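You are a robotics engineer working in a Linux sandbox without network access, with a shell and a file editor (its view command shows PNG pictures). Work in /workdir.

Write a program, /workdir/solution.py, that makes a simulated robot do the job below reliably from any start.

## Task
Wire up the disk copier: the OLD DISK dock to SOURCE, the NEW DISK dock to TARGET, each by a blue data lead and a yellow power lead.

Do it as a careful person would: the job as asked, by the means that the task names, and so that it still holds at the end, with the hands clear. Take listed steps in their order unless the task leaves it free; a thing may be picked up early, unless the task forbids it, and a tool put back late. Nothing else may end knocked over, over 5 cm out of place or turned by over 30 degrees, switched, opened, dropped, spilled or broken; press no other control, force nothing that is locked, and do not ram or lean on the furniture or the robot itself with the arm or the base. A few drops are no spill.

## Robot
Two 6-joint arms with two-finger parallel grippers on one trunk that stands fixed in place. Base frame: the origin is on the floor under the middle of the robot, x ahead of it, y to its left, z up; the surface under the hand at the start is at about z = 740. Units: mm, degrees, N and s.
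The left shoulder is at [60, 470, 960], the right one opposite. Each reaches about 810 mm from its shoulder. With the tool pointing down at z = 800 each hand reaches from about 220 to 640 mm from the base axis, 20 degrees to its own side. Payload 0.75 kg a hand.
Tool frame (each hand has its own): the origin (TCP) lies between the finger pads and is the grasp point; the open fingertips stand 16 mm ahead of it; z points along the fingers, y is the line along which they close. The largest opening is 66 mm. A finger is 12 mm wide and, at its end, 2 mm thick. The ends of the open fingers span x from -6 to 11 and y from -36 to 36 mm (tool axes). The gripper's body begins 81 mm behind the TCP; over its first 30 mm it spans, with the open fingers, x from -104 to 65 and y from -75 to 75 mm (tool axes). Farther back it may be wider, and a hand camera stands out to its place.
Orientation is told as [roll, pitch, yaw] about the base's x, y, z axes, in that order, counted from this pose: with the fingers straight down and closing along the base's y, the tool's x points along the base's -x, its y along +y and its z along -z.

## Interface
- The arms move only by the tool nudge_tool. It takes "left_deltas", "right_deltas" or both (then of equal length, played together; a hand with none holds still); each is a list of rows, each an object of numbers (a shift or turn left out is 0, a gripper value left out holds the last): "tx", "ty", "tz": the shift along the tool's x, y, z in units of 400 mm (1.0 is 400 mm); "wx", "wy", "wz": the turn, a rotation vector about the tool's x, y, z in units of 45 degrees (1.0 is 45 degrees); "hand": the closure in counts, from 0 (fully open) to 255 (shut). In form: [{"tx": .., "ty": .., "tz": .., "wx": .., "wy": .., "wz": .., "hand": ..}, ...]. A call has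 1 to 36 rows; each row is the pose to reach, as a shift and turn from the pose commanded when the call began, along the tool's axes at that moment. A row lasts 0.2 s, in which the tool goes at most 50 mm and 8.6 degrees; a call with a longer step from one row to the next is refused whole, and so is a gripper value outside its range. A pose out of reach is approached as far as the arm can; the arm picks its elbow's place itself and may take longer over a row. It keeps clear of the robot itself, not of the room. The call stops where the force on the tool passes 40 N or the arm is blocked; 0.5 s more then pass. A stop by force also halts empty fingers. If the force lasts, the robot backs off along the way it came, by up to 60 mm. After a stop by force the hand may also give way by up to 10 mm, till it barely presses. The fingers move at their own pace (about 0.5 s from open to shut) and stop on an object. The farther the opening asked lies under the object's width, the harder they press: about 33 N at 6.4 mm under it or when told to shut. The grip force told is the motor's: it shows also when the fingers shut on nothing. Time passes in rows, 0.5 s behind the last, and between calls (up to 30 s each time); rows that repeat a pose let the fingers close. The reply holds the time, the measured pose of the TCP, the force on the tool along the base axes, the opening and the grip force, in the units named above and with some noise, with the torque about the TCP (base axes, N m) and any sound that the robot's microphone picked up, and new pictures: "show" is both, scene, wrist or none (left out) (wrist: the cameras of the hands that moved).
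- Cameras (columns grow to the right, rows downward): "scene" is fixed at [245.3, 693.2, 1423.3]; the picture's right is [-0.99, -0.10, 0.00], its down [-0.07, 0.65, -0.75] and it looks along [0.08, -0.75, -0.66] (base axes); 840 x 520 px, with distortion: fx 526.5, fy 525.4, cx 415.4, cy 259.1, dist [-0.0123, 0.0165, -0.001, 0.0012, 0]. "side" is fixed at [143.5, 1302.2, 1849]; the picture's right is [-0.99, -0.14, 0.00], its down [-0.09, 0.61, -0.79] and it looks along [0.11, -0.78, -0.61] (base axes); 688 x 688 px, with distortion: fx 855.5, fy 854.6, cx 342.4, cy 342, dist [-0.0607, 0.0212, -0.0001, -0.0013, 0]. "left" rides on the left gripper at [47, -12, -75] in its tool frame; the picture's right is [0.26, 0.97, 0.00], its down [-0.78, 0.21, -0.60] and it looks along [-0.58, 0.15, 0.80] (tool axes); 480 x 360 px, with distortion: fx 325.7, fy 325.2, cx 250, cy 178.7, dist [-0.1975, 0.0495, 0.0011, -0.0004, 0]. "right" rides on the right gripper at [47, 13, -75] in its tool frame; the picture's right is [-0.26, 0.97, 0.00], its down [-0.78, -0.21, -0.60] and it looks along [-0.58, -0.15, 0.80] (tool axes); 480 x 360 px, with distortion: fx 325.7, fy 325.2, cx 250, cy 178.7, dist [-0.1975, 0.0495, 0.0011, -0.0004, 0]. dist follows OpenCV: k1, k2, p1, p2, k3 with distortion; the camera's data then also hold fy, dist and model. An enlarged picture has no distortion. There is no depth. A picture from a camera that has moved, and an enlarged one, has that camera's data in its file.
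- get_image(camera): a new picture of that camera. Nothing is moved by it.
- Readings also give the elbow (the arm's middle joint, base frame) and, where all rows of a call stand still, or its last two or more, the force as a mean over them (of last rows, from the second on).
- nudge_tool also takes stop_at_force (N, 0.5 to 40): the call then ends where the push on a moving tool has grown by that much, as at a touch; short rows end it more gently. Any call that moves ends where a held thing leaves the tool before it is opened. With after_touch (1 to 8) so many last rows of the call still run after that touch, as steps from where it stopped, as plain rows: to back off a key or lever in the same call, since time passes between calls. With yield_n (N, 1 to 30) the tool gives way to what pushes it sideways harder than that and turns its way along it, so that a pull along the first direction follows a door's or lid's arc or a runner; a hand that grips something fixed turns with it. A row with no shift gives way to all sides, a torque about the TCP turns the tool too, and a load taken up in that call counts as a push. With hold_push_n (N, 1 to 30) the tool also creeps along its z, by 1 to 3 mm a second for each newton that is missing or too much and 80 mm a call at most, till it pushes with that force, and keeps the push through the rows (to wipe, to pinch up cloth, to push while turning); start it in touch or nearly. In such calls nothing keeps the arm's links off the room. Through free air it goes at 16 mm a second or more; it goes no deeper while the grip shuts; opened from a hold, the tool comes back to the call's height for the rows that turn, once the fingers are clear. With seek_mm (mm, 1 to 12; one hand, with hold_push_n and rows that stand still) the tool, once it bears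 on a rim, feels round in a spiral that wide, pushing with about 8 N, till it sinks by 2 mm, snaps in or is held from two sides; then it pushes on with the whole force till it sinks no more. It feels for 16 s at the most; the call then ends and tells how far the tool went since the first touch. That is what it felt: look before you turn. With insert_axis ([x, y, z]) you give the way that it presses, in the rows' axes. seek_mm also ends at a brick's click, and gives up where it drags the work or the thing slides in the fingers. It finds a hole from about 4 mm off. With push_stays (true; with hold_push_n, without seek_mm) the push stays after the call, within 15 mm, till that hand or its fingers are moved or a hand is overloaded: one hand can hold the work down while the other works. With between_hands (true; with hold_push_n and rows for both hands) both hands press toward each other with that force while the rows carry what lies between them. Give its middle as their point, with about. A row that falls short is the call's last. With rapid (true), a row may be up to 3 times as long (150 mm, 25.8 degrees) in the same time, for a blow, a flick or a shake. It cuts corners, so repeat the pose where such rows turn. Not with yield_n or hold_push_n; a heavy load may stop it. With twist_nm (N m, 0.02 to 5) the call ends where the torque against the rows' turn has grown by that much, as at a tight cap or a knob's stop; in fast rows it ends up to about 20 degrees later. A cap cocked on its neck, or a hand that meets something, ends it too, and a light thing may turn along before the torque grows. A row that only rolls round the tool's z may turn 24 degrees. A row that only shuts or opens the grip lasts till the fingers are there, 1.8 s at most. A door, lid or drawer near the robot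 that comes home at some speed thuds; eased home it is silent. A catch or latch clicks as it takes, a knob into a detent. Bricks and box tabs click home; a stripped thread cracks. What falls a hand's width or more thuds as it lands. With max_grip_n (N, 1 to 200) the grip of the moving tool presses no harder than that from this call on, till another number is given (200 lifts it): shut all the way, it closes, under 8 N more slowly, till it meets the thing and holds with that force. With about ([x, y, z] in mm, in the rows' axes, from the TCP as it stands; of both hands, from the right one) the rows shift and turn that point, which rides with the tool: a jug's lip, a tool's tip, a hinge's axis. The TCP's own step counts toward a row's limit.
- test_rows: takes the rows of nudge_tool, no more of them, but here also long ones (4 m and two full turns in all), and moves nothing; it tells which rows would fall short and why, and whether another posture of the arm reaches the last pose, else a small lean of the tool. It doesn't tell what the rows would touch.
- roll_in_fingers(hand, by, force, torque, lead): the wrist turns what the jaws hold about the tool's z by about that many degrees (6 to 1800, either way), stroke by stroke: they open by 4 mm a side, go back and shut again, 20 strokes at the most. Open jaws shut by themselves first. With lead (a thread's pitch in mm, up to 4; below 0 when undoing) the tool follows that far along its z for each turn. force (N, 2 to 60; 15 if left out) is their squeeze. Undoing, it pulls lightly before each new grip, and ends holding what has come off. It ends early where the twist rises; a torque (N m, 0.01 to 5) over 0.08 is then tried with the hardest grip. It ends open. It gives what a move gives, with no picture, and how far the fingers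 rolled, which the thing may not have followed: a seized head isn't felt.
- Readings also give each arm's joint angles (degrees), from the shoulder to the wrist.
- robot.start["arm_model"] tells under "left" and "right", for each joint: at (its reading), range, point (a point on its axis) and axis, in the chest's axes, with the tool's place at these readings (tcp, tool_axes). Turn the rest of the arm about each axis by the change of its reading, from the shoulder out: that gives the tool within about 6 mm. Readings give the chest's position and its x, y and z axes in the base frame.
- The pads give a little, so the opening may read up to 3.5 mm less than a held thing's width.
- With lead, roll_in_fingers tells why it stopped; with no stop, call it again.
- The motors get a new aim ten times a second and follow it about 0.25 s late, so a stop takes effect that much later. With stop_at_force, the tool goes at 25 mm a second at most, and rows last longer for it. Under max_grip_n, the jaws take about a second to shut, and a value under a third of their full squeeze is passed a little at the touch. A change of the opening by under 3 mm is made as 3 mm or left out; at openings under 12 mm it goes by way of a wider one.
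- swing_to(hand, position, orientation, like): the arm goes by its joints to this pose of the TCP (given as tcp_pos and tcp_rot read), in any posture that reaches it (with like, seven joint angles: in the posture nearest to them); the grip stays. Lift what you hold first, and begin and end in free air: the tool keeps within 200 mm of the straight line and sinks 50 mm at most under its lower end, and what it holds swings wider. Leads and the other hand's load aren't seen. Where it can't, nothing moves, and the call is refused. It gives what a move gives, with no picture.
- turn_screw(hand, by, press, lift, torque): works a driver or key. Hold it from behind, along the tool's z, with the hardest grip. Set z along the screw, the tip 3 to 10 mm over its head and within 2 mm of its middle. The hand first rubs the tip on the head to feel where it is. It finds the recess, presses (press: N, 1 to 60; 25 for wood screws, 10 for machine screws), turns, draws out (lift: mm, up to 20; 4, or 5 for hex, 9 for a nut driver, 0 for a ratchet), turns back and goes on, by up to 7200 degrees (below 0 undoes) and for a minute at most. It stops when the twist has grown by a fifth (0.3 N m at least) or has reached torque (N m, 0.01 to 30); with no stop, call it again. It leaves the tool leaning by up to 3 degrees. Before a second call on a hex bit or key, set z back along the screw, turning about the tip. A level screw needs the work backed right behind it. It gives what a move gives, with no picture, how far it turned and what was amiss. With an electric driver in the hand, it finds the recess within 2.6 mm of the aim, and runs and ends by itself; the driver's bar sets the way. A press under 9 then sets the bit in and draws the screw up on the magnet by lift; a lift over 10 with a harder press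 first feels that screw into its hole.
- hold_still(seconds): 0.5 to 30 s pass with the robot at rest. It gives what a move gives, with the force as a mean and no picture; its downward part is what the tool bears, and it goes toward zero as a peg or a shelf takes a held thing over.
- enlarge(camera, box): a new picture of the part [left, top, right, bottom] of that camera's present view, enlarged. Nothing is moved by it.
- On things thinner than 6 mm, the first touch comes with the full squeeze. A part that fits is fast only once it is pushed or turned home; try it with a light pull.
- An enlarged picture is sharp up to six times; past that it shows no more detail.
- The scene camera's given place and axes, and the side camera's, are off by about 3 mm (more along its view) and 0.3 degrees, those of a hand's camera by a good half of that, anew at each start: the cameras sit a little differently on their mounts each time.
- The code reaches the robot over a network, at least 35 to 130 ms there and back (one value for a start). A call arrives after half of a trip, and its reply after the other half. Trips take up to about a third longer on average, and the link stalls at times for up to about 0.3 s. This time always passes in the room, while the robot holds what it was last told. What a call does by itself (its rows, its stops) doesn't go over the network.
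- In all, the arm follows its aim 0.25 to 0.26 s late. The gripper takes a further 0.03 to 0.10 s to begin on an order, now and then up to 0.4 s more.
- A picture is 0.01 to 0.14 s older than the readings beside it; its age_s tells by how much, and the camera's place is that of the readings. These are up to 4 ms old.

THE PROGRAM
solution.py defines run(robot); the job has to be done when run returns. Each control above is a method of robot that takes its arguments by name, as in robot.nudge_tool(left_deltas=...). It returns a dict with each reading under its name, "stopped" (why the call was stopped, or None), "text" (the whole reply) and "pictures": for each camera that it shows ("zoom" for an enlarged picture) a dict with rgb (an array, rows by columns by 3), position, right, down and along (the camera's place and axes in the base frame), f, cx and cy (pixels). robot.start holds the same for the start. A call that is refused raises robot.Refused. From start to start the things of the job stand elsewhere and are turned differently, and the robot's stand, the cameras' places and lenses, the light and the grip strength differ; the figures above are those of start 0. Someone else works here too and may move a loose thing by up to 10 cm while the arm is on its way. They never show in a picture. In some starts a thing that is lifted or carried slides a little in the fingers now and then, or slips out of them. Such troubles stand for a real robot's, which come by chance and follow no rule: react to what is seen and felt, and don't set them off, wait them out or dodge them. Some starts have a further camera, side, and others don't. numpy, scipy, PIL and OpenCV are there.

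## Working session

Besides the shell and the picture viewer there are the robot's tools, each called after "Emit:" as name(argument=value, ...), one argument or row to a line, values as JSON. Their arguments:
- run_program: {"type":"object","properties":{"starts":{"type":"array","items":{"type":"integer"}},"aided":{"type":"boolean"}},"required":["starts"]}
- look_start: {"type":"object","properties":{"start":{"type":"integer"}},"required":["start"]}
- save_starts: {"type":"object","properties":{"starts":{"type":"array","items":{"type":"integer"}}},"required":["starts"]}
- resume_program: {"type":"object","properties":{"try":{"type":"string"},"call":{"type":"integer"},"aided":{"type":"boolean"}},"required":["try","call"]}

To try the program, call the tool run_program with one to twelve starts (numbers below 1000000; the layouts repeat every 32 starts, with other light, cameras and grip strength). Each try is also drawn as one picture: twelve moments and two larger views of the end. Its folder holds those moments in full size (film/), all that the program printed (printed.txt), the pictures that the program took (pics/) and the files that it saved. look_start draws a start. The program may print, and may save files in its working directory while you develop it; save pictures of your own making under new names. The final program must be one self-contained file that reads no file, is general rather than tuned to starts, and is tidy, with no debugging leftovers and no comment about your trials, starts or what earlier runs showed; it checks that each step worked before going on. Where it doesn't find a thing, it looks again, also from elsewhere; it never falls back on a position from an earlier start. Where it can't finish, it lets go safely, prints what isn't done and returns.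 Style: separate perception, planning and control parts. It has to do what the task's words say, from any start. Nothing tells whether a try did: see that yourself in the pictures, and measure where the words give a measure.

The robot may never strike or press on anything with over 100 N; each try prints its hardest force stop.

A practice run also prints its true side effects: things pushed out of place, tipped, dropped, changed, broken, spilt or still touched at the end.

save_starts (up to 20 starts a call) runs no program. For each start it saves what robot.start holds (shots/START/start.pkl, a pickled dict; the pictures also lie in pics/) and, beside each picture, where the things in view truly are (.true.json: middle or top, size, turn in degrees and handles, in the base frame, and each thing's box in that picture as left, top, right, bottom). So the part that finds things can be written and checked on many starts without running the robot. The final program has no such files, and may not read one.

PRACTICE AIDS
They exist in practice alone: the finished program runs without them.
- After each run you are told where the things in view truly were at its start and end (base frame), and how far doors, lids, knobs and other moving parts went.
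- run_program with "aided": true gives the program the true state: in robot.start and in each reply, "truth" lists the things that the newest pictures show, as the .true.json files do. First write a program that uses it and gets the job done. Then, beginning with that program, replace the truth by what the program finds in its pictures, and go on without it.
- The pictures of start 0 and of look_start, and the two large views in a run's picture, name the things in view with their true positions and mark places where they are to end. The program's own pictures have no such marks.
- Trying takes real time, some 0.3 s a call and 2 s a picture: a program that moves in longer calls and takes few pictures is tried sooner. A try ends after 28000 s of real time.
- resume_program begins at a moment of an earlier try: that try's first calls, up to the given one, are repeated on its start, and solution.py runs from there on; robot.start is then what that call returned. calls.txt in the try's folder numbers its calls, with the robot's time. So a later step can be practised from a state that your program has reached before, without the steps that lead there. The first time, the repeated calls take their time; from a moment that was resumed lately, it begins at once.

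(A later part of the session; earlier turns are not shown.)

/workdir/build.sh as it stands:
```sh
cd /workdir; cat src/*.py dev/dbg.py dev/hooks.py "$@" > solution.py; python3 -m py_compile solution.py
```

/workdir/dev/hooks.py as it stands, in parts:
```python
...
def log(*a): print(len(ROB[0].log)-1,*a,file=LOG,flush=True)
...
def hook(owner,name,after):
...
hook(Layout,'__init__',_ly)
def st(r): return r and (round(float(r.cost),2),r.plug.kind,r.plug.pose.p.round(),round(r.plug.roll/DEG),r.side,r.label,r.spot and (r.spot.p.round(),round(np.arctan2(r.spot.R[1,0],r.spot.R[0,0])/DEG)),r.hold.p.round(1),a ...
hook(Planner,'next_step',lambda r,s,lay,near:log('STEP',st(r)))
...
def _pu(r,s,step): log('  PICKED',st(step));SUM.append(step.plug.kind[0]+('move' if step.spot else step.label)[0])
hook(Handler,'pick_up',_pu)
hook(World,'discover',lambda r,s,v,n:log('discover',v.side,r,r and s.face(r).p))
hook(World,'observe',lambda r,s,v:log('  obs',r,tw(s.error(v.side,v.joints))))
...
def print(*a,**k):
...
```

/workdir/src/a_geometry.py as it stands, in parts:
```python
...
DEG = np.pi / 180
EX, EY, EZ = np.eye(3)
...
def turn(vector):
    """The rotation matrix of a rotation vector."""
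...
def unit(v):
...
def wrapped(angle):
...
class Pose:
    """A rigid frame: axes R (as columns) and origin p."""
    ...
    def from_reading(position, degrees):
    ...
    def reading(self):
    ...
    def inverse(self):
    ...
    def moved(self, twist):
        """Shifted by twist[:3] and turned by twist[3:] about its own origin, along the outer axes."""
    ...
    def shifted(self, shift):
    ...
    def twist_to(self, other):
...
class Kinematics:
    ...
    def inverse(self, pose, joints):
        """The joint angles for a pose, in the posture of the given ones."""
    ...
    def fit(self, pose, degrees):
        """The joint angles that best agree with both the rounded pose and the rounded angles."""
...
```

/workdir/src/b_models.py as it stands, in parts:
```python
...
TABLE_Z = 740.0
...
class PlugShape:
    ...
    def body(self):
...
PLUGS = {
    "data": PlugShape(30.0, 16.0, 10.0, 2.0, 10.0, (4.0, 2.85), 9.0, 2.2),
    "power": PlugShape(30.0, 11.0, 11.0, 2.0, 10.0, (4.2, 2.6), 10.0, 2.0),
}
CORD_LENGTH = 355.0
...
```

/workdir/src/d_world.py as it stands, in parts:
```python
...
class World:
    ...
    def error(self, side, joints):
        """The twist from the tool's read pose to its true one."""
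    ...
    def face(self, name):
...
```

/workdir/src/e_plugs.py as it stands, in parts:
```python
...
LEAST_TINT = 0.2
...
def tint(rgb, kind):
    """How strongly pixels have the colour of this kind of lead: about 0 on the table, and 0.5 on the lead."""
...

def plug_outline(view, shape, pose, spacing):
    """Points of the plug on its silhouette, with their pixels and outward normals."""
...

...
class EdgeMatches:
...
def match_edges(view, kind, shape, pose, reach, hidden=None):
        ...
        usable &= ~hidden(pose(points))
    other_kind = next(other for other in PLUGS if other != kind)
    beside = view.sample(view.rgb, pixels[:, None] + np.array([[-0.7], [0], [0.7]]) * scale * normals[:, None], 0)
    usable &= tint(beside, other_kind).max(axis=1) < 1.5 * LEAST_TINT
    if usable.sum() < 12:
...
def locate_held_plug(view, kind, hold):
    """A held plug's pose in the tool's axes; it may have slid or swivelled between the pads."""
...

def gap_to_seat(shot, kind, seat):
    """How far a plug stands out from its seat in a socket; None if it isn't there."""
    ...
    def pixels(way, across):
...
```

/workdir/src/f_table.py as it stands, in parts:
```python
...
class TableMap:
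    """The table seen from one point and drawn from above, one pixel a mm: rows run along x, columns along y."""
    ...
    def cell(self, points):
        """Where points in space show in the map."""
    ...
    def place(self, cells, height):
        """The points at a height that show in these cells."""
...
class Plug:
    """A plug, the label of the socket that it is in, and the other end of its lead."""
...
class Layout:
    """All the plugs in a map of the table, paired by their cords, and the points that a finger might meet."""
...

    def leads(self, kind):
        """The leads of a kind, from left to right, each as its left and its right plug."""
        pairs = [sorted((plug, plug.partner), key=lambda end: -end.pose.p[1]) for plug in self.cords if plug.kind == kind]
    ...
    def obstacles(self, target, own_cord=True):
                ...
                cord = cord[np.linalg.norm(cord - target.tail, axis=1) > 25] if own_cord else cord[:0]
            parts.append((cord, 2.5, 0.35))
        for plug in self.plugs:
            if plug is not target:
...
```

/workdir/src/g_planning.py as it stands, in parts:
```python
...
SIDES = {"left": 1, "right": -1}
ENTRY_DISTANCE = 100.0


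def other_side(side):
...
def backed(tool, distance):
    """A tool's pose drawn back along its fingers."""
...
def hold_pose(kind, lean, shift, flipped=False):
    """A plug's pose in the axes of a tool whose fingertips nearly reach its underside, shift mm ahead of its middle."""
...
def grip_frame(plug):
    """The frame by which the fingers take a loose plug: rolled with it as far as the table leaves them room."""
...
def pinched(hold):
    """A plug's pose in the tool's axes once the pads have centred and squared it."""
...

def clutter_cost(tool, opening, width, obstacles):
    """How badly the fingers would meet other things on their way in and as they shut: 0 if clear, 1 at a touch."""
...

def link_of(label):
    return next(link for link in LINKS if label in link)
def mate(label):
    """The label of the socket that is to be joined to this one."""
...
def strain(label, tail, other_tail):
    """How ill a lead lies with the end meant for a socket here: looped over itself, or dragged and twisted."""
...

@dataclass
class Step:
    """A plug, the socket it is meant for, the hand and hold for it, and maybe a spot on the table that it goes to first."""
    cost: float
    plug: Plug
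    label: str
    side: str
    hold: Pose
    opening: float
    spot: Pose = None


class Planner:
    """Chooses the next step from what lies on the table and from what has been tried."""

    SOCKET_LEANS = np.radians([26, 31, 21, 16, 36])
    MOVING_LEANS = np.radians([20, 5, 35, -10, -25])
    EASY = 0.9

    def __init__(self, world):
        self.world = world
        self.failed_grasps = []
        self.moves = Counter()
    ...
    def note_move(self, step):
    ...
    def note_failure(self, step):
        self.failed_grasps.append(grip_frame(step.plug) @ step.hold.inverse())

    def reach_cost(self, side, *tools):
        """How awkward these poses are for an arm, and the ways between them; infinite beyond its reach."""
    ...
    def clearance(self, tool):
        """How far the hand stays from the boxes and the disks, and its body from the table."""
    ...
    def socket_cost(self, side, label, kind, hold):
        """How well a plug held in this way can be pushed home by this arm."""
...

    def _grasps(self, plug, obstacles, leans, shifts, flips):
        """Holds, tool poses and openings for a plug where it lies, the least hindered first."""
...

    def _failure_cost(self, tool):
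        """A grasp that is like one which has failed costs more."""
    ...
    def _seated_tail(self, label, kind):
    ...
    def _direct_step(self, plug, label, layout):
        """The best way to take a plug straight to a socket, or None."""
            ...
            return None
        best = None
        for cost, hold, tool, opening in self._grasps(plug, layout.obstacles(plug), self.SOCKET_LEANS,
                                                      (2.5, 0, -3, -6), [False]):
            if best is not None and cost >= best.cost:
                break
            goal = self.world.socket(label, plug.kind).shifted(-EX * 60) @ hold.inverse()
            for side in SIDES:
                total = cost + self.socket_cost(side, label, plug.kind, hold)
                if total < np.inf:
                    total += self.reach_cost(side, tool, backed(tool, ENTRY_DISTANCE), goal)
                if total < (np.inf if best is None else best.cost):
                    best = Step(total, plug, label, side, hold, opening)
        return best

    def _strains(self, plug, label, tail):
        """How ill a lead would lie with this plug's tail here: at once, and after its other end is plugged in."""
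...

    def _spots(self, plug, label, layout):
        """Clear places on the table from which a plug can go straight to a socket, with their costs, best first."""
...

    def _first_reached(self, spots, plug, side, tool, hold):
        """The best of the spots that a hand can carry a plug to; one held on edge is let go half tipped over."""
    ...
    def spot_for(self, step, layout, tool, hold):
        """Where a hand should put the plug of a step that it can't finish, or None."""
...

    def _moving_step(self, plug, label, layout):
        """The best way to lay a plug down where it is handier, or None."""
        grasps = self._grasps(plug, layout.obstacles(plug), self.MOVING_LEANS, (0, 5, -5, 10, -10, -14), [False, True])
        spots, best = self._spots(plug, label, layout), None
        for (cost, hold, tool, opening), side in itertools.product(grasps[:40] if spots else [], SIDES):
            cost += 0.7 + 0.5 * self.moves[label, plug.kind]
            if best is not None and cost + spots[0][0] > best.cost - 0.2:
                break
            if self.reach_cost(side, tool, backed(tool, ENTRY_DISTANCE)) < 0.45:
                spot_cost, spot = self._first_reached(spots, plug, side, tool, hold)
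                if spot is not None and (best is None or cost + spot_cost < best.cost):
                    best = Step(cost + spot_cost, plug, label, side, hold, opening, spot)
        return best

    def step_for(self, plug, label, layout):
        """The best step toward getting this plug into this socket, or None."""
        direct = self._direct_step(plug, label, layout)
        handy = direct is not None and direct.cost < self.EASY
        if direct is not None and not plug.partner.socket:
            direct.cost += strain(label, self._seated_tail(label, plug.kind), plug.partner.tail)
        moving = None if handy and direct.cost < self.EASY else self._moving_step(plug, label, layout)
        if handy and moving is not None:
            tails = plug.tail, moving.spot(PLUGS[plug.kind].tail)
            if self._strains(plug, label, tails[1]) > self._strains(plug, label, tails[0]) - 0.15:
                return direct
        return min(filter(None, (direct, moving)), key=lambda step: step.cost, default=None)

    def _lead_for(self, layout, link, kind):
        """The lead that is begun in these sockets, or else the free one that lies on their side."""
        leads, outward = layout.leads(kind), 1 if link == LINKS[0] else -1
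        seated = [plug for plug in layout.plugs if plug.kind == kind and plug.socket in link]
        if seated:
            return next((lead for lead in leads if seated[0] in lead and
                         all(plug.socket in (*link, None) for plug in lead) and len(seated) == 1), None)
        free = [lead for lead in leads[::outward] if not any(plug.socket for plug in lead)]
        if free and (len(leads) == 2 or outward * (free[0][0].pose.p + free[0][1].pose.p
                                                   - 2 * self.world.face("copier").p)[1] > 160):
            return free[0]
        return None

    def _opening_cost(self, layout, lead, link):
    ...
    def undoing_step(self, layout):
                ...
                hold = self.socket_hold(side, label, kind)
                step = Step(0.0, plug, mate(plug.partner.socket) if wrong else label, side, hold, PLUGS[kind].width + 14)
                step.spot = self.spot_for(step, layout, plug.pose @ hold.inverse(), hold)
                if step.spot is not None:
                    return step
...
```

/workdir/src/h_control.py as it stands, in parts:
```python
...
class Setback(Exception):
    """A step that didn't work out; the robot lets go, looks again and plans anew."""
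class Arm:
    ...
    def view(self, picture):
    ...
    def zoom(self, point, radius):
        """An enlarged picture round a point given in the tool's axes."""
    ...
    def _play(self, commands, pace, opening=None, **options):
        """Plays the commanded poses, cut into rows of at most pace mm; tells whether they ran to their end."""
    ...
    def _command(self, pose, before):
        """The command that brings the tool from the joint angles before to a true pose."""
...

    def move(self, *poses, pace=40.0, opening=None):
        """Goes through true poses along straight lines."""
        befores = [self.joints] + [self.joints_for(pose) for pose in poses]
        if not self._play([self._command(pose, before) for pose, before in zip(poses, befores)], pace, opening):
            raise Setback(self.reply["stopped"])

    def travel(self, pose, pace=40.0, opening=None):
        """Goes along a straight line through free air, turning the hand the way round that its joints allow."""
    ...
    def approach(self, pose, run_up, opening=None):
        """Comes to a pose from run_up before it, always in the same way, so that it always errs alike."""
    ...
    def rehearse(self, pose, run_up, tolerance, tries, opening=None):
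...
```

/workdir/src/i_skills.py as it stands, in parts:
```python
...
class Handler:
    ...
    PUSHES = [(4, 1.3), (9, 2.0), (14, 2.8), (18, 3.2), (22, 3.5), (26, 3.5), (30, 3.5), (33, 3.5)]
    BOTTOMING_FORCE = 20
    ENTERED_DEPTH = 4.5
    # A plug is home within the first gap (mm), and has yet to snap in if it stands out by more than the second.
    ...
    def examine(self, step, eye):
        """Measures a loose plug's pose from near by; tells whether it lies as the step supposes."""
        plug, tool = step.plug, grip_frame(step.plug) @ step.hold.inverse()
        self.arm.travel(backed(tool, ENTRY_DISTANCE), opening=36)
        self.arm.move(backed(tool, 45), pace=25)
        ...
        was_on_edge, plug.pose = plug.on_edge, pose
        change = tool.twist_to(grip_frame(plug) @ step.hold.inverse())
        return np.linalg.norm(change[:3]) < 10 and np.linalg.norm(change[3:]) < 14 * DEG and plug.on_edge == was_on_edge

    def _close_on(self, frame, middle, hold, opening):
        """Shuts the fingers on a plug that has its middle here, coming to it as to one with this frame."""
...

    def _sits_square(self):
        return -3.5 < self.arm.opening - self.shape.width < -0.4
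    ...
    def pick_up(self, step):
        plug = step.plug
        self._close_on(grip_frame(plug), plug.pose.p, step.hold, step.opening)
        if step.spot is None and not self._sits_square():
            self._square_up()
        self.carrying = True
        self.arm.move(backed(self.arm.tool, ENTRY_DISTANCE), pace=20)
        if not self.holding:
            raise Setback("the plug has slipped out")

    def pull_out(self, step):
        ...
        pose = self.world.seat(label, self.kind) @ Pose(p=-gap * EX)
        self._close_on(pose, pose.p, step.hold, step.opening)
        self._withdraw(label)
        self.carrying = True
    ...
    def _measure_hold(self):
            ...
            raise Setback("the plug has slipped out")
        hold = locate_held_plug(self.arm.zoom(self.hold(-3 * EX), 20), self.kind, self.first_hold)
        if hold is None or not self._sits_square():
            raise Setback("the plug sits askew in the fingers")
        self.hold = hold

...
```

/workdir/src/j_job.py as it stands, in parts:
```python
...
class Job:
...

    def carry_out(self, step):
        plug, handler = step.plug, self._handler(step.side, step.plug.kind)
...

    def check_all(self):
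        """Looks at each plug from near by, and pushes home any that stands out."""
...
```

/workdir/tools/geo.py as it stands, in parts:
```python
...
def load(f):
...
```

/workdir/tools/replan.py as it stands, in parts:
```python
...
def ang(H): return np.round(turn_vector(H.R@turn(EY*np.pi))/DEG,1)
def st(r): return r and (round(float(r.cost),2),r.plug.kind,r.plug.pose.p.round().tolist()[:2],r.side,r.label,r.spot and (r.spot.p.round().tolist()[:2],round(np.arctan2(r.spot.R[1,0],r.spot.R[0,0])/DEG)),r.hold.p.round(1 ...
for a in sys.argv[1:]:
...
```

View /workdir/v.png

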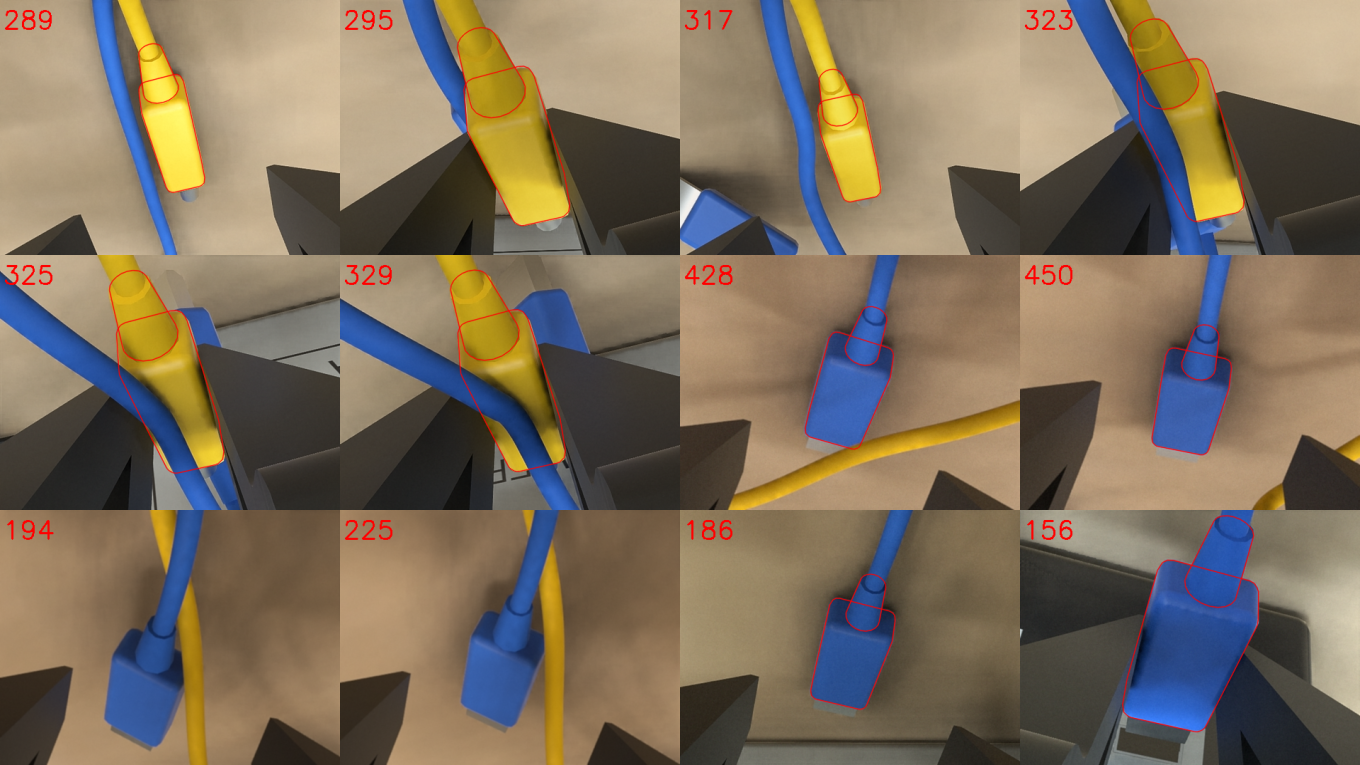

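```bash
cd /workdir && cat dev/res.py; cat tools/lay.py; python3 - <<'EOF'
import sys;sys.path[:0]=['/workdir/tools']
from lay import *
M=[k for k in kload('022_start43') if k['tag']=='map'];print([(i,m['n']) for i,m in enumerate(M)])
import pickle
C=pickle.load(open('runs/022_start43/calls.pkl','rb'))
for i in range(429,437): print(i,C[i][0],C[i][2]['left_tcp_pos'],C[i][2]['left_tcp_rot'],C[i][2]['left_ft_force'],C[i][2]['left_grip_width'])
EOF
python3 tools/seq.py 022_start43
```

```text
import pickle
np.set_printoptions(precision=2,suppress=True,linewidth=200)
def resume(robot,run,n):
    calls=pickle.load(open(f'/workdir/runs/{run}/calls.pkl','rb'));st=calls[0][2]
    rd=lambda o,s:Pose.from_reading(o[s+'_tcp_pos'],o[s+'_tcp_rot'])
    cmd={s:rd(st,s) for s in SIDES}
    for name,k,o in calls[:n+1]:
        if name=='swing_to': cmd[k['hand']]=Pose.from_reading(k['position'],k['orientation'])
        for s in SIDES:
            if s+'_deltas' in k:
                r=k[s+'_deltas'][-1]
                cmd[s]=rd(o,s) if o['stopped'] else cmd[s]@Pose(turn(np.array([r['wx'],r['wy'],r['wz']])*45*DEG),np.array([r['tx'],r['ty'],r['tz']])*400)
    w=World({s:Kinematics(st,s) for s in SIDES});arms={}
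    for s in SIDES:
        a=arms[s]=Arm.__new__(Arm);a.robot,a.world,a.side,a.model=robot,w,s,w.kinematics[s];a._read(robot.start);a.command=cmd[s];a.command_known=True
    return w,arms
def extra(o): return [l[:70] for l in o['text'].split('\n') if not l.startswith(('left_','right_','chest','clock','stops so','left joints allow','right joints allow'))]
def tw(t): return np.r_[t[:3],t[3:]/DEG]
import sys;sys.path[:0]=['/workdir/tools']
from kp import *
ST=pickle.load(open('/workdir/shots/0/start.pkl','rb'))
def mkworld(state):
    w=World({s:Kinematics(ST,s) for s in ('left','right')});w.state=state.copy()
    if w.state[-3]==0: w.state[-3:]=w.state[-9:-6]-[0,245,0]
    w.found=set(FACES);return w
def drawlay(L):
    T=L.table;im=T.rgb.astype(np.uint8).copy();px=lambda P:np.round(T.cell(P)[...,::-1]*8).astype(np.int32)
    for i,(p,c) in enumerate(L.cords.items()): cv2.polylines(im,[px(c)],False,((255,0,0),(0,255,0),(255,0,255),(0,0,0))[i%4],1,cv2.LINE_AA,3)
    for p in L.plugs:
        w=PLUGS[p.kind].width/2;cv2.polylines(im,[px(p.pose([(-15,-w,0),(15,-w,0),(24,0,0),(15,w,0),(-15,w,0)]))],True,(255,255,255) if p.socket else (255,0,0),1,cv2.LINE_AA,3)
    return im[::-1,::-1].copy()
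[(0, 48), (1, 93), (2, 137), (3, 146), (4, 192), (5, 235), (6, 281), (7, 327), (8, 336), (9, 345), (10, 424), (11, 446), (12, 494)]
429 nudge_tool [406.2, 123.1, 773.2] [-0.5, -33.1, 4.5] [-2.2, 3.0, 2.8] 32.9
430 nudge_tool [413.6, 124.5, 763.8] [0.3, -33.2, 4.0] [-7.6, 6.7, 10.3] 33.6
431 nudge_tool [413.5, 125.1, 764.3] [0.6, -33.0, 4.1] [0.3, 1.2, 0.9] 32.9
432 nudge_tool [414.8, 123.6, 765.0] [0.2, -33.3, 3.7] [1.2, -2.1, 0.7] 15.2
433 nudge_tool [392.1, 119.3, 845.9] [-2.1, -34.9, 5.2] [3.9, -0.2, -4.1] 1.6
434 nudge_tool [392.4, 119.3, 844.6] [-2.0, -34.7, 5.6] [3.4, -0.8, -3.8] 1.6
435 nudge_tool [392.6, 119.0, 844.8] [-2.0, -34.8, 5.6] [2.4, -0.4, -2.7] 1.6
436 nudge_tool [391.5, 120.8, 844.3] [-1.5, -34.4, 5.8] [-1.0, 1.3, 0.7] 27.6
```

View /workdir/v.png

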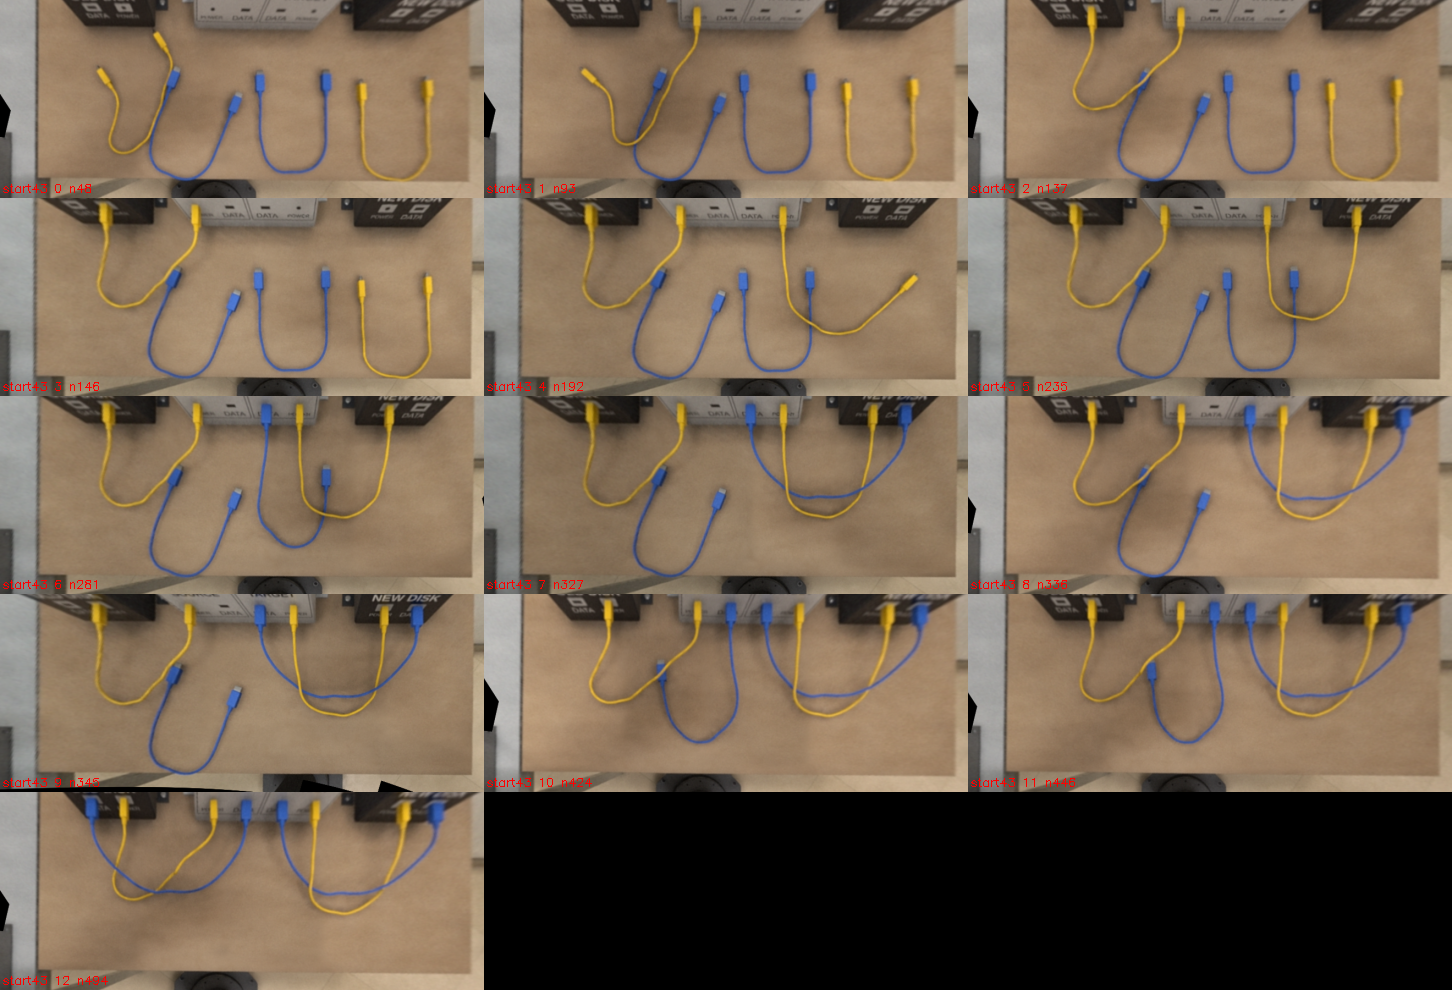

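```bash
cd /workdir
python3 - <<'EOF'
import sys;sys.path.insert(0,'tools')
from sub import *
P='src/g_planning.py'
sub(P,
(between(P,'def clutter_cost(','def link_of('),
'''def cord_frame(point, way, kind):
    """The frame of a plug that would lie flat at a point, heading this way."""
    return Pose(turn(EZ * np.arctan2(way[1], way[0])), [*point[:2], TABLE_Z + PLUGS[kind].height / 2])


def clutter_cost(tool, opening, obstacles):
    """How badly the fingers would meet other things on their way in and as they shut: 0 if clear, 3 if they catch one."""
    x, y, z = tool.inverse()(obstacles[:, :3]).T
    radius, firmness = obstacles[:, 3:].T
    height = np.clip(16 - z, 0, 75)
    tips = np.maximum.reduce([z - 15, np.abs(x - 1) - 7, np.abs(y) - opening / 2 - 2])
    wedges = np.maximum.reduce([z - 13, np.abs(x - 1) - 7 - 0.3 * height,
                                np.abs(y) - opening / 2 - 2 - np.minimum(0.47 * height, 27)])
    costs = [weight * np.clip(1 - (gap - radius) / 3.5, 0, 2.5)
             for gap, weight in ((tips, np.maximum(firmness, 1.8)), (wedges, firmness))]
    return float(np.max(costs, initial=0.0))


'''),
(between(P,'@dataclass\nclass Step','class Planner'),
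'''@dataclass
class Grasp:
    """A way to take a plug, by its body or by its cord: the tool's pose, the plug's pose in its axes, and the opening."""
    cost: float
    tool: Pose
    hold: Pose
    opening: float
    by_cord: bool = False


@dataclass
class Step:
    """A plug, the socket it is meant for, the hand and grasp for it, and maybe a spot on the table that it goes to first."""
    cost: float
    plug: Plug
    label: str
    side: str
    grasp: Grasp
    spot: Pose = None


'''),
('''ENTRY_DISTANCE = 100.0
''','''ENTRY_DISTANCE = 100.0
DRAG_HEIGHT = 14.0
'''),
('''        self.failed_grasps.append(grip_frame(step.plug) @ step.hold.inverse())
''','''        self.failed_grasps.append(step.grasp.tool)
'''),
(between(P,'    def _grasps(','    def _failure_cost('),
'''    def _rated(self, candidates, width, rooms, obstacles, by_cord=False):
        """Grasps for those candidates (a cost, a tool's pose and a hold) that keep off the boxes, the least hindered first."""
        grasps = []
        for cost, tool, hold in candidates:
            near = obstacles[np.linalg.norm(obstacles[:, :3] - tool.p, axis=1) < 110]
            hindrance, opening = min((clutter_cost(tool, width + room, near) + (rooms[0] - room) / 30, width + room)
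                                     for room in rooms)
            if all(self.clearance(backed(tool, distance)) > 4 for distance in (0, 50, ENTRY_DISTANCE)):
                grasps.append(Grasp(cost + hindrance + self._failure_cost(tool), tool, hold, opening, by_cord))
        return sorted(grasps, key=lambda grasp: grasp.cost)

    def _grasps(self, plug, layout, leans, shifts, flips):
        """The ways to take a plug by its body where it lies."""
        frame, candidates = grip_frame(plug), []
        for flipped, (rank, lean), shift in itertools.product(flips, enumerate(leans), shifts):
            hold = hold_pose(plug.kind, lean, shift, flipped)
            candidates.append((0.06 * rank + 0.04 * abs(shift - shifts[0]) + 0.2 * flipped, frame @ hold.inverse(), hold))
        return self._rated(candidates, PLUGS[plug.kind].width, (18, 12, 7), layout.obstacles(plug))

    def _pinches(self, plug, layout):
        """The ways to take a plug by its cord, with the fingertips on the table."""
        cord, candidates = layout.cord_from(plug), []
        middle = cord[0] + unit(cord[0] - cord[3]) * np.linalg.norm(PLUGS[plug.kind].tail)
        for index, lean, flipped in itertools.product((4, 8, 12, 17, 23, 30, 38), (0, 15), (False, True)):
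            frame = cord_frame(cord[index], cord[index - 2] - cord[index + 2], plug.kind).shifted(-2.5 * EZ)
            tool = frame @ hold_pose(plug.kind, lean * DEG, 0, flipped).inverse()
            hold = tool.inverse() @ cord_frame(middle, middle - cord[index], plug.kind)
            candidates.append((index / 50 + lean / 100 + 0.1 * flipped, tool, hold))
        return self._rated(candidates, 2 * PLUGS[plug.kind].cord_radius, (20, 13), layout.obstacles(plug, False), True)

'''),
(between(P,'        best = None\n        for cost, hold, tool, opening in self._grasps','    def _strains('),
'''        best = None
        for grasp in self._grasps(plug, layout, self.SOCKET_LEANS, (2.5, 0, -3, -6), [False]):
            if best is not None and grasp.cost >= best.cost:
                break
            goal = self.world.socket(label, plug.kind).shifted(-EX * 60) @ grasp.hold.inverse()
            for side in SIDES:
                cost = grasp.cost + self.socket_cost(side, label, plug.kind, grasp.hold)
                if cost < np.inf:
                    cost += self.reach_cost(side, grasp.tool, backed(grasp.tool, ENTRY_DISTANCE), goal)
                if cost < (np.inf if best is None else best.cost):
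                    best = Step(cost, plug, label, side, grasp)
        return best

'''),
(between(P,'    def _spots(','    def _first_reached('),
'''    def _ranked(self, spots, plug, label, layout):
        """Those spots on the table from which a plug can go straight to a socket, with their costs, best first."""
        shape, socket, rated = PLUGS[plug.kind], self.world.socket(label, plug.kind), []
        obstacles, hold = layout.obstacles(plug, own_cord=False), hold_pose(plug.kind, self.SOCKET_LEANS[0], 2.5)
        for spot in spots:
            tail, heading = spot(shape.tail), Plug(plug.kind, spot).heading
            crowding = np.linalg.norm(obstacles[:, None, :2] - spot(np.outer([-20, 0, 20], EX))[:, :2], axis=2)
            cost = (np.clip((30 - crowding.min(initial=np.inf)) / 12, 0, 3) + self._strains(plug, label, tail)
                    + abs(spot.p[1] - socket.p[1]) / 1500 + abs(heading) / 9 + abs(wrapped(heading - plug.heading)) / 20
                    + max(0.0, spot.p[0] - self.world.front + 80) / 40)
            taut = plug.partner.socket and np.linalg.norm(tail - plug.partner.tail) > 0.85 * CORD_LENGTH
            if abs(spot.p[1] - self.world.face("copier").p[1]) < 330 and spot.p[0] > self.world.front - 230 and not taut:
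                rated.append((cost, spot))
        sides = [side for side in SIDES if self.socket_cost(side, label, plug.kind, hold) < np.inf]
        return (item for item in sorted(rated, key=lambda item: item[0])
                if any(self.reach_cost(side, item[1] @ hold.inverse()) < 0.2 for side in sides))

    def _spots(self, plug, label, layout):
        """The best places to lay a plug down on its way to a socket, with their costs."""
        middle = self.world.socket(label, plug.kind).p[1]
        spots = [cord_frame([self.world.front - back, middle + y], [np.cos(heading), np.sin(heading)], plug.kind)
                 for back in (80, 105, 130, 155) for y in range(-240, 241, 20) for heading in np.radians([0, -35, 35, -70, 70])]
        return list(itertools.islice(self._ranked(spots, plug, label, layout), 40))

'''),
(between(P,'    def _moving_step(','    def _lead_for('),
'''    def _moving_step(self, plug, label, layout):
        """The best way to lay a plug down where it is handier, or None."""
        grasps = self._grasps(plug, layout, self.MOVING_LEANS, (0, 5, -5, 10, -10, -14), [False, True])
        spots, best = self._spots(plug, label, layout), None
        for grasp, side in itertools.product(grasps[:40] if spots else [], SIDES):
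            cost = grasp.cost + 0.7 + 0.5 * self.moves[label, plug.kind]
            if best is not None and cost + spots[0][0] > best.cost - 0.2:
                break
            if self.reach_cost(side, grasp.tool, backed(grasp.tool, ENTRY_DISTANCE)) < 0.45:
                spot_cost, spot = self._first_reached(spots, plug, side, grasp.tool, grasp.hold)
                if spot is not None and (best is None or cost + spot_cost < best.cost):
                    best = Step(cost + spot_cost, plug, label, side, grasp, spot)
        return best

    def _dragging_step(self, plug, label, layout, limit):
        """The best way, if it costs less than the limit, to draw a plug into the clear by its cord; else None."""
        obstacles, best = layout.obstacles(plug, own_cord=False), None
        for grasp in self._pinches(plug, layout):
            cost = grasp.cost + 1.0 + 0.5 * self.moves[label, plug.kind]
            if cost > limit:
                break
            sides = [side for side in SIDES if self.reach_cost(side, grasp.tool, backed(grasp.tool, ENTRY_DISTANCE)) < 0.45]
            spots = [grasp.tool @ grasp.hold @ Pose(turn(EZ * angle * DEG)) @ Pose(p=-EX * length)
                     for angle in (0, 20, -20, 40, -40, 60, -60) for length in (45, 70, 95, 120) if sides]
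            for spot_cost, spot in self._ranked(spots, plug, label, layout):
                if cost + spot_cost > limit:
                    break
                first, last = (tool.shifted(DRAG_HEIGHT * EZ) for tool in (grasp.tool, spot @ grasp.hold.inverse()))
                way = [first.moved(first.twist_to(last) * share) for share in np.linspace(0, 1, 9)]
                total = cost + spot_cost + 0.4 * max(clutter_cost(tool, 4, obstacles) for tool in way)
                side = next((side for side in sides if total < limit and self.reach_cost(side, first, last) < 0.45), None)
                if side is not None and self.clearance(last) > 10:
                    best, limit = Step(total, plug, label, side, grasp, spot), total
        return best

    def step_for(self, plug, label, layout):
        """The best step toward getting this plug into this socket, or None."""
        direct = self._direct_step(plug, label, layout)
        handy = direct is not None and direct.cost < self.EASY
        if direct is not None and not plug.partner.socket:
            direct.cost += strain(label, self._seated_tail(label, plug.kind), plug.partner.tail)
        moving = None if handy and direct.cost < self.EASY else self._moving_step(plug, label, layout)
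        if handy and moving is not None:
            tails = plug.tail, moving.spot(PLUGS[plug.kind].tail)
            if self._strains(plug, label, tails[1]) > self._strains(plug, label, tails[0]) - 0.15:
                return direct
        best = min(filter(None, (direct, moving)), key=lambda step: step.cost, default=None)
        if best is not None and best.grasp.cost < self.EASY:
            return best
        return self._dragging_step(plug, label, layout, np.inf if best is None else best.cost) or best

'''),
('''                step = Step(0.0, plug, mate(plug.partner.socket) if wrong else label, side, hold, PLUGS[kind].width + 14)
                step.spot = self.spot_for(step, layout, plug.pose @ hold.inverse(), hold)
''','''                grasp = Grasp(0.0, plug.pose @ hold.inverse(), hold, PLUGS[kind].width + 14)
                step = Step(0.0, plug, mate(plug.partner.socket) if wrong else label, side, grasp)
                step.spot = self.spot_for(step, layout, grasp.tool, hold)
'''))
s=open(P).read().replace('cord_frame','flat_frame');open(P,'w').write(s)

T='src/f_table.py'
sub(T,
('''    def leads(self, kind):
''','''    def cord_from(self, plug):
        """The points of a plug's cord, beginning at its tail."""
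        return self.cords[plug] if plug in self.cords else self.cords[plug.partner][::-1]

    def leads(self, kind):
'''),
('''            parts.append((cord, 2.5, 0.35))
''','''            cells, lift = self.table.cell(cord), cord[:, 2] - TABLE_Z - 2
            parts += [(self.table.place(cells, TABLE_Z + 2 + lift * share), 2.5, 0.35) for share in (0.7, 1, 1.25)]
'''))

E='src/e_plugs.py'
sub(E,
('''def gap_to_seat(''','''def is_overlaid(view, kind, hold):
    """Whether a cord of the other colour lies on a held plug."""
    outline = cv2.convexHull(np.int32(view.pixels((view.mount.inverse() @ hold)(PLUGS[kind].body()))))
    inside = cv2.fillConvexPoly(np.zeros(view.grey.shape, np.uint8), outline, 1) > 0
    return (tint(view.rgb[inside], other_kind(kind)) > 1.5 * LEAST_TINT).mean() > 0.08


def gap_to_seat('''),
('''    other_kind = next(other for other in PLUGS if other != kind)
''',''),
('tint(beside, other_kind)','tint(beside, other_kind(kind))'),
('''def plug_outline(''','''def other_kind(kind):
    return next(other for other in PLUGS if other != kind)


def plug_outline('''))

C='src/h_control.py'
sub(C,
('''    def move(self, *poses, pace=40.0, opening=None):''','''    def move(self, *poses, pace=40.0, opening=None, **options):'''),
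('''        if not self._play([self._command(pose, before) for pose, before in zip(poses, befores)], pace, opening):
''','''        commands = [self._command(pose, before) for pose, before in zip(poses, befores)]
        if not self._play(commands, pace, opening, **options):
'''))

S='src/i_skills.py'
sub(S,
('''        plug, tool = step.plug, grip_frame(step.plug) @ step.hold.inverse()
''','''        plug, tool = step.plug, step.grasp.tool
'''),
('''        change = tool.twist_to(grip_frame(plug) @ step.hold.inverse())
''','''        change = tool.twist_to(grip_frame(plug) @ step.grasp.hold.inverse())
'''),
(between(S,'    def _close_on(','    def _sits_square('),
'''    def _shut_at(self, tool, opening):
        """Brings the open fingers to a pose, by a way that is rehearsed just short of it, and shuts them."""
        run_up = -tool.R[:, 2] * self.RUN_UP
        trim = self.arm.rehearse(backed(tool, self.RUN_UP), run_up, 1.0 + (opening - self.shape.width) / 15, 4, opening)
        self.arm.approach(tool.moved(trim), run_up)
        shortfall = tool.p - self.arm.tool.p
        if np.linalg.norm(shortfall) > 5.5:
            raise Setback("something is in the fingers' way")
        if shortfall @ tool.R[:, 2] > 1.5:
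            self.arm.rest()
        self.arm.grip(0)

    def _close_on(self, frame, middle, hold, opening):
        """Shuts the fingers on a plug that has its middle here, coming to it as to one with this frame."""
        self._shut_at(frame @ hold.inverse(), opening)
        self.first_hold = self.hold = pinched(self.arm.tool.inverse() @ Pose(frame.R, middle))
        if not self.holding:
            raise Setback("the fingers didn't shut on the plug")

'''),
('''        self._close_on(grip_frame(plug), plug.pose.p, step.hold, step.opening)
''','''        self._close_on(grip_frame(plug), plug.pose.p, step.grasp.hold, step.grasp.opening)
'''),
('''        self.arm.move(backed(self.arm.tool, ENTRY_DISTANCE), pace=20)
        if not self.holding:
            raise Setback("the plug has slipped out")
''','''        self.arm.move(backed(self.arm.tool, ENTRY_DISTANCE), pace=20, stop_at_force=self.MOST_PULL)
        if not self.holding:
            raise Setback("the plug has slipped out")

    def drag(self, step):
        """Pinches a plug's cord and draws the plug along the table to the step's spot."""
        grasp = step.grasp
        self.arm.travel(backed(grasp.tool, ENTRY_DISTANCE), opening=grasp.opening)
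        self._shut_at(grasp.tool, grasp.opening)
        if not 0.5 < self.arm.opening < 3 * self.shape.cord_radius:
            raise Setback("the fingers didn't shut on the cord")
        way = [tool.shifted(DRAG_HEIGHT * EZ) for tool in (grasp.tool, step.spot @ grasp.hold.inverse())]
        self.arm.move(*way, stop_at_force=self.MOST_PULL)
        self._release()
        self.arm.move(backed(self.arm.tool, ENTRY_DISTANCE), pace=25)
'''),
('''        self._close_on(pose, pose.p, step.hold, step.opening)
''','''        self._close_on(pose, pose.p, step.grasp.hold, step.grasp.opening)
'''),
('''        hold = locate_held_plug(self.arm.zoom(self.hold(-3 * EX), 20), self.kind, self.first_hold)
        if hold is None or not self._sits_square():
            raise Setback("the plug sits askew in the fingers")
''','''        view = self.arm.zoom(self.hold(-3 * EX), 20)
        hold = locate_held_plug(view, self.kind, self.first_hold)
        if hold is None or not self._sits_square():
            raise Setback("the plug sits askew in the fingers")
        if is_overlaid(view, self.kind, hold):
            raise Setback("another cord has come along with the plug")
'''),
('''    BOTTOMING_FORCE = 20
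''','''    BOTTOMING_FORCE, MOST_PULL = 20, 25
'''))

J='src/j_job.py'
sub(J,
(between(J,'    def carry_out(','    def check_all('),
'''    def _confirmed(self, step):
        """The step, or a better one if a near look shows that its plug lies otherwise than the map has it."""
        for _ in range(3):
            if step is None:
                break
            if step.grasp.by_cord or self._handler(step.side, step.plug.kind).examine(step, self.layout.table.eye):
                return step
            step = self.planner.step_for(step.plug, step.label, self.layout)
        raise Setback("the plug lies out of the fingers' reach")

    def carry_out(self, step):
        plug, handler = step.plug, self._handler(step.side, step.plug.kind)
        try:
            if not plug.socket:
                step = self._confirmed(step)
                handler = self._handler(step.side, plug.kind)
            if step.spot is not None:
                self.planner.note_move(step)
            if step.grasp.by_cord:
                handler.drag(step)
                return
            handler.pull_out(step) if plug.socket else handler.pick_up(step)
            if step.spot is not None:
                handler.lay_down(step.spot)
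            else:
                handler.plug_in(step.label)
                if handler.make_sure(step.label):
                    self.home.add((step.label, plug.kind))
        except Setback as setback:
            print(f"Trying again: {setback}")
            self.planner.note_failure(step)
            handler.recover(step, self.layout)

'''))
sub('dev/hooks.py',
("r.hold.p.round(1),ang(r.hold)[1],r.opening)","'CORD' if r.grasp.by_cord else '',r.grasp.hold.p.round(1),ang(r.grasp.hold)[1],r.grasp.opening,round(float(r.grasp.cost),2))"),
("hook(Handler,'pick_up',_pu)","hook(Handler,'pick_up',_pu)\nhook(Handler,'drag',lambda r,s,step:(log('  DRAGGED',st(step)),SUM.append(step.plug.kind[0]+'drag')))"))
sub('tools/replan.py',("r.hold.p.round(1).tolist(),float(ang(r.hold)[1]),r.opening)","'CORD' if r.grasp.by_cord else '',r.grasp.hold.p.round().tolist(),float(ang(r.grasp.hold)[1]),r.grasp.opening,round(float(r.grasp.cost),2))"))
EOF
cat tools/kp.py; sh build.sh; python3 tools/replan.py 022_start36:4,5,6,7,14,15,16 022_start43:9,10,11 022_start47:4 021_start12:3 2>&1 | tail -20
```

```text
import sys,pickle,glob,warnings;sys.path[:0]=['/workdir/tools'];warnings.simplefilter('ignore')
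from mont import mont
exec(''.join(open(f).read() for f in sorted(glob.glob('/workdir/src/*.py'))))
np.set_printoptions(precision=2,suppress=True,linewidth=200)
def tw(t): return np.r_[t[:3],t[3:]/DEG]
def unplain(x):
    if isinstance(x,tuple) and len(x) and isinstance(x[0],str) and x[0]=='Pose': return Pose(x[1],x[2])
    if isinstance(x,tuple) and len(x) and isinstance(x[0],str) and x[0]=='View':
        d=unplain(x[1]);K=d['K']
        return View(dict(rgb=d['rgb'],f=K[0,0],fy=K[1,1],cx=K[0,2],cy=K[1,2],dist=d['dist']),d['side'],d['joints'],d['read_tool'],d['mount'])
    if isinstance(x,dict): return {k:unplain(v) for k,v in x.items()}
    if isinstance(x,list): return [unplain(v) for v in x]
    return x
def kload(run): return unplain(pickle.load(open(f'/workdir/runs/{run}/keep.pkl','rb')))
022_start36 4 (3.88, 'power', [396.0, -212.0], 'right', 'NEW DISK', None, '', [3.0, 0.0, 14.0], 26.0, 29.0, 0.0) 0.3
022_start36 5 (3.08, 'power', [398.0, -211.0], 'right', 'NEW DISK', None, '', [3.0, 0.0, 14.0], 26.0, 29.0, 0.0) 0.4
022_start36 6 (1.5, 'power', [377.0, -96.0], 'right', 'TARGET', ([338.0, -74.0], -29), 'CORD', [-88.0, -26.0, 9.0], -0.0, 24.0, 0.34) 0.4
022_start36 7 (1.48, 'power', [373.0, -65.0], 'right', 'TARGET', ([330.0, -47.0], -21), 'CORD', [-89.0, -22.0, 9.0], -0.0, 24.0, 0.34) 0.4
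022_start36 14 (2.33, 'data', [494.0, -89.0], 'right', 'NEW DISK', ([428.0, -135.0], 38), 'CORD', [-79.0, 78.0, 10.0], -0.0, 24.4, 0.76) 0.5
022_start36 15 (2.8, 'data', [496.0, -82.0], 'right', 'NEW DISK', ([435.0, -138.0], 46), 'CORD', [-95.0, 73.0, 37.0], 14.5, 24.4, 0.75) 0.5
022_start36 16 None 0.0
022_start43 9 (2.3, 'data', [369.0, 23.0], 'left', 'SOURCE', None, '', [3.0, 0.0, 14.0], 26.0, 34.0, 0.0) 0.4
022_start43 10 (1.18, 'data', [417.0, 127.0], 'left', 'OLD DISK', ([298.0, 147.0], -7), 'CORD', [-40.0, 0.0, 10.0], -0.0, 24.4, 0.08) 0.4
022_start43 11 (1.2, 'data', [417.0, 115.0], 'left', 'OLD DISK', ([301.0, 149.0], -16), 'CORD', [-40.0, -0.0, 10.0], -0.0, 24.4, 0.08) 0.4
022_start47 4 (2.76, 'power', [419.0, -240.0], 'right', 'TARGET', None, '', [0.0, 0.0, 14.0], 16.0, 29.0, 0.28) 0.8
021_start12 3 (1.66, 'data', [465.0, 35.0], 'left', 'SOURCE', None, '', [-4.0, 0.0, 20.0], 36.0, 28.0, 1.66) 0.2
```

```bash
cd /workdir && cat > /tmp/a.py <<'EOF'
import sys;sys.path[:0]=['/workdir/tools']
from lay import *
for run,n,mi in (('021_start12',186,3),('022_start47',189,3)):
    C=pickle.load(open(f'runs/{run}/calls.pkl','rb'))
    for i in range(n-2,n+2): print(i,C[i][0],C[i][2]['left_tcp_pos'],C[i][2]['left_tcp_rot'],C[i][2]['left_ft_force'],C[i][2]['left_moment'],C[i][2]['left_grip_width'],C[i][2]['stopped'])
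    m=[k for k in kload(run) if k['tag']=='map'][mi];w=mkworld(m['state']);w.last_joints=m['lj']
    o=C[n][2];rt=Pose.from_reading(o['left_tcp_pos'],o['left_tcp_rot']);q=w.kinematics['left'].fit(rt,o['left_joint angles']);t=rt.moved(w.error('left',q))
    print('true',t.p,t.reading()[1],'clear',Planner(w).clearance(t))
    L=Layout(TableMap(list(zip(m['views'],m['cams']))),w)
    for p in L.plugs:
        if p.socket: print(p.socket,p.kind,t.inverse()(p.pose(np.outer([-25,-15,0,15],EX))).round().tolist())
EOF
python3 /tmp/a.py
```

```text
184 nudge_tool [436.6, 30.8, 772.4] [4.5, -37.0, -28.5] [-3.8, 4.2, 3.0] [0.05, 0.08, 0.11] 32.9 None
185 nudge_tool [437.0, 33.1, 772.0] [4.5, -37.3, -27.8] [-3.8, 3.0, 3.1] [0.04, 0.0, 0.12] 32.9 None
186 nudge_tool [444.2, 26.6, 761.1] [4.3, -37.2, -28.4] [-6.3, 5.1, 4.6] [0.15, -0.08, 0.17] 32.5 None
187 nudge_tool [443.7, 26.1, 761.1] [4.1, -37.0, -28.2] [-2.1, 0.9, 1.3] [0.04, -0.05, 0.03] 32.5 None
true [446.82  37.32 760.49] [-0.30609107999088453, -36.06028550152543, -19.035769820868104] clear 29.678832715708836
OLD DISK data [[25.0, 216.0, -59.0], [18.0, 220.0, -54.0], [6.0, 225.0, -45.0], [-5.0, 230.0, -37.0]]
OLD DISK power [[12.0, 169.0, -49.0], [4.0, 172.0, -44.0], [-7.0, 177.0, -36.0], [-19.0, 182.0, -27.0]]
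SOURCE power [[-25.0, 37.0, -22.0], [-33.0, 41.0, -16.0], [-44.0, 45.0, -8.0], [-56.0, 50.0, 0.0]]
187 nudge_tool [443.1, 26.0, 774.1] [-1.4, -32.5, -22.3] [-2.5, 4.2, 1.7] [0.04, 0.0, 0.08] 22.9 None
188 nudge_tool [442.7, 26.9, 774.4] [-1.0, -32.8, -22.5] [-3.1, 3.3, 1.7] [0.02, 0.03, 0.03] 22.9 None
189 nudge_tool [450.5, 19.1, 770.0] [-1.5, -33.5, -22.1] [-6.5, 7.6, 11.2] [0.18, 0.02, 0.11] 23.2 None
190 nudge_tool [451.0, 18.8, 770.4] [-1.6, -33.3, -22.0] [-0.8, 0.4, 2.5] [0.02, -0.07, 0.0] 22.9 None
true [453.04  28.11 767.92] [-0.3887644995688708, -32.24533139127601, -22.62473885272148] clear 32.21505134015979
OLD DISK data [[51.0, 219.0, -63.0], [44.0, 223.0, -58.0], [32.0, 228.0, -51.0], [20.0, 234.0, -44.0]]
OLD DISK power [[35.0, 173.0, -53.0], [27.0, 177.0, -48.0], [16.0, 182.0, -40.0], [4.0, 188.0, -33.0]]
SOURCE power [[-11.0, 44.0, -23.0], [-19.0, 48.0, -18.0], [-30.0, 54.0, -11.0], [-42.0, 60.0, -3.0]]
```

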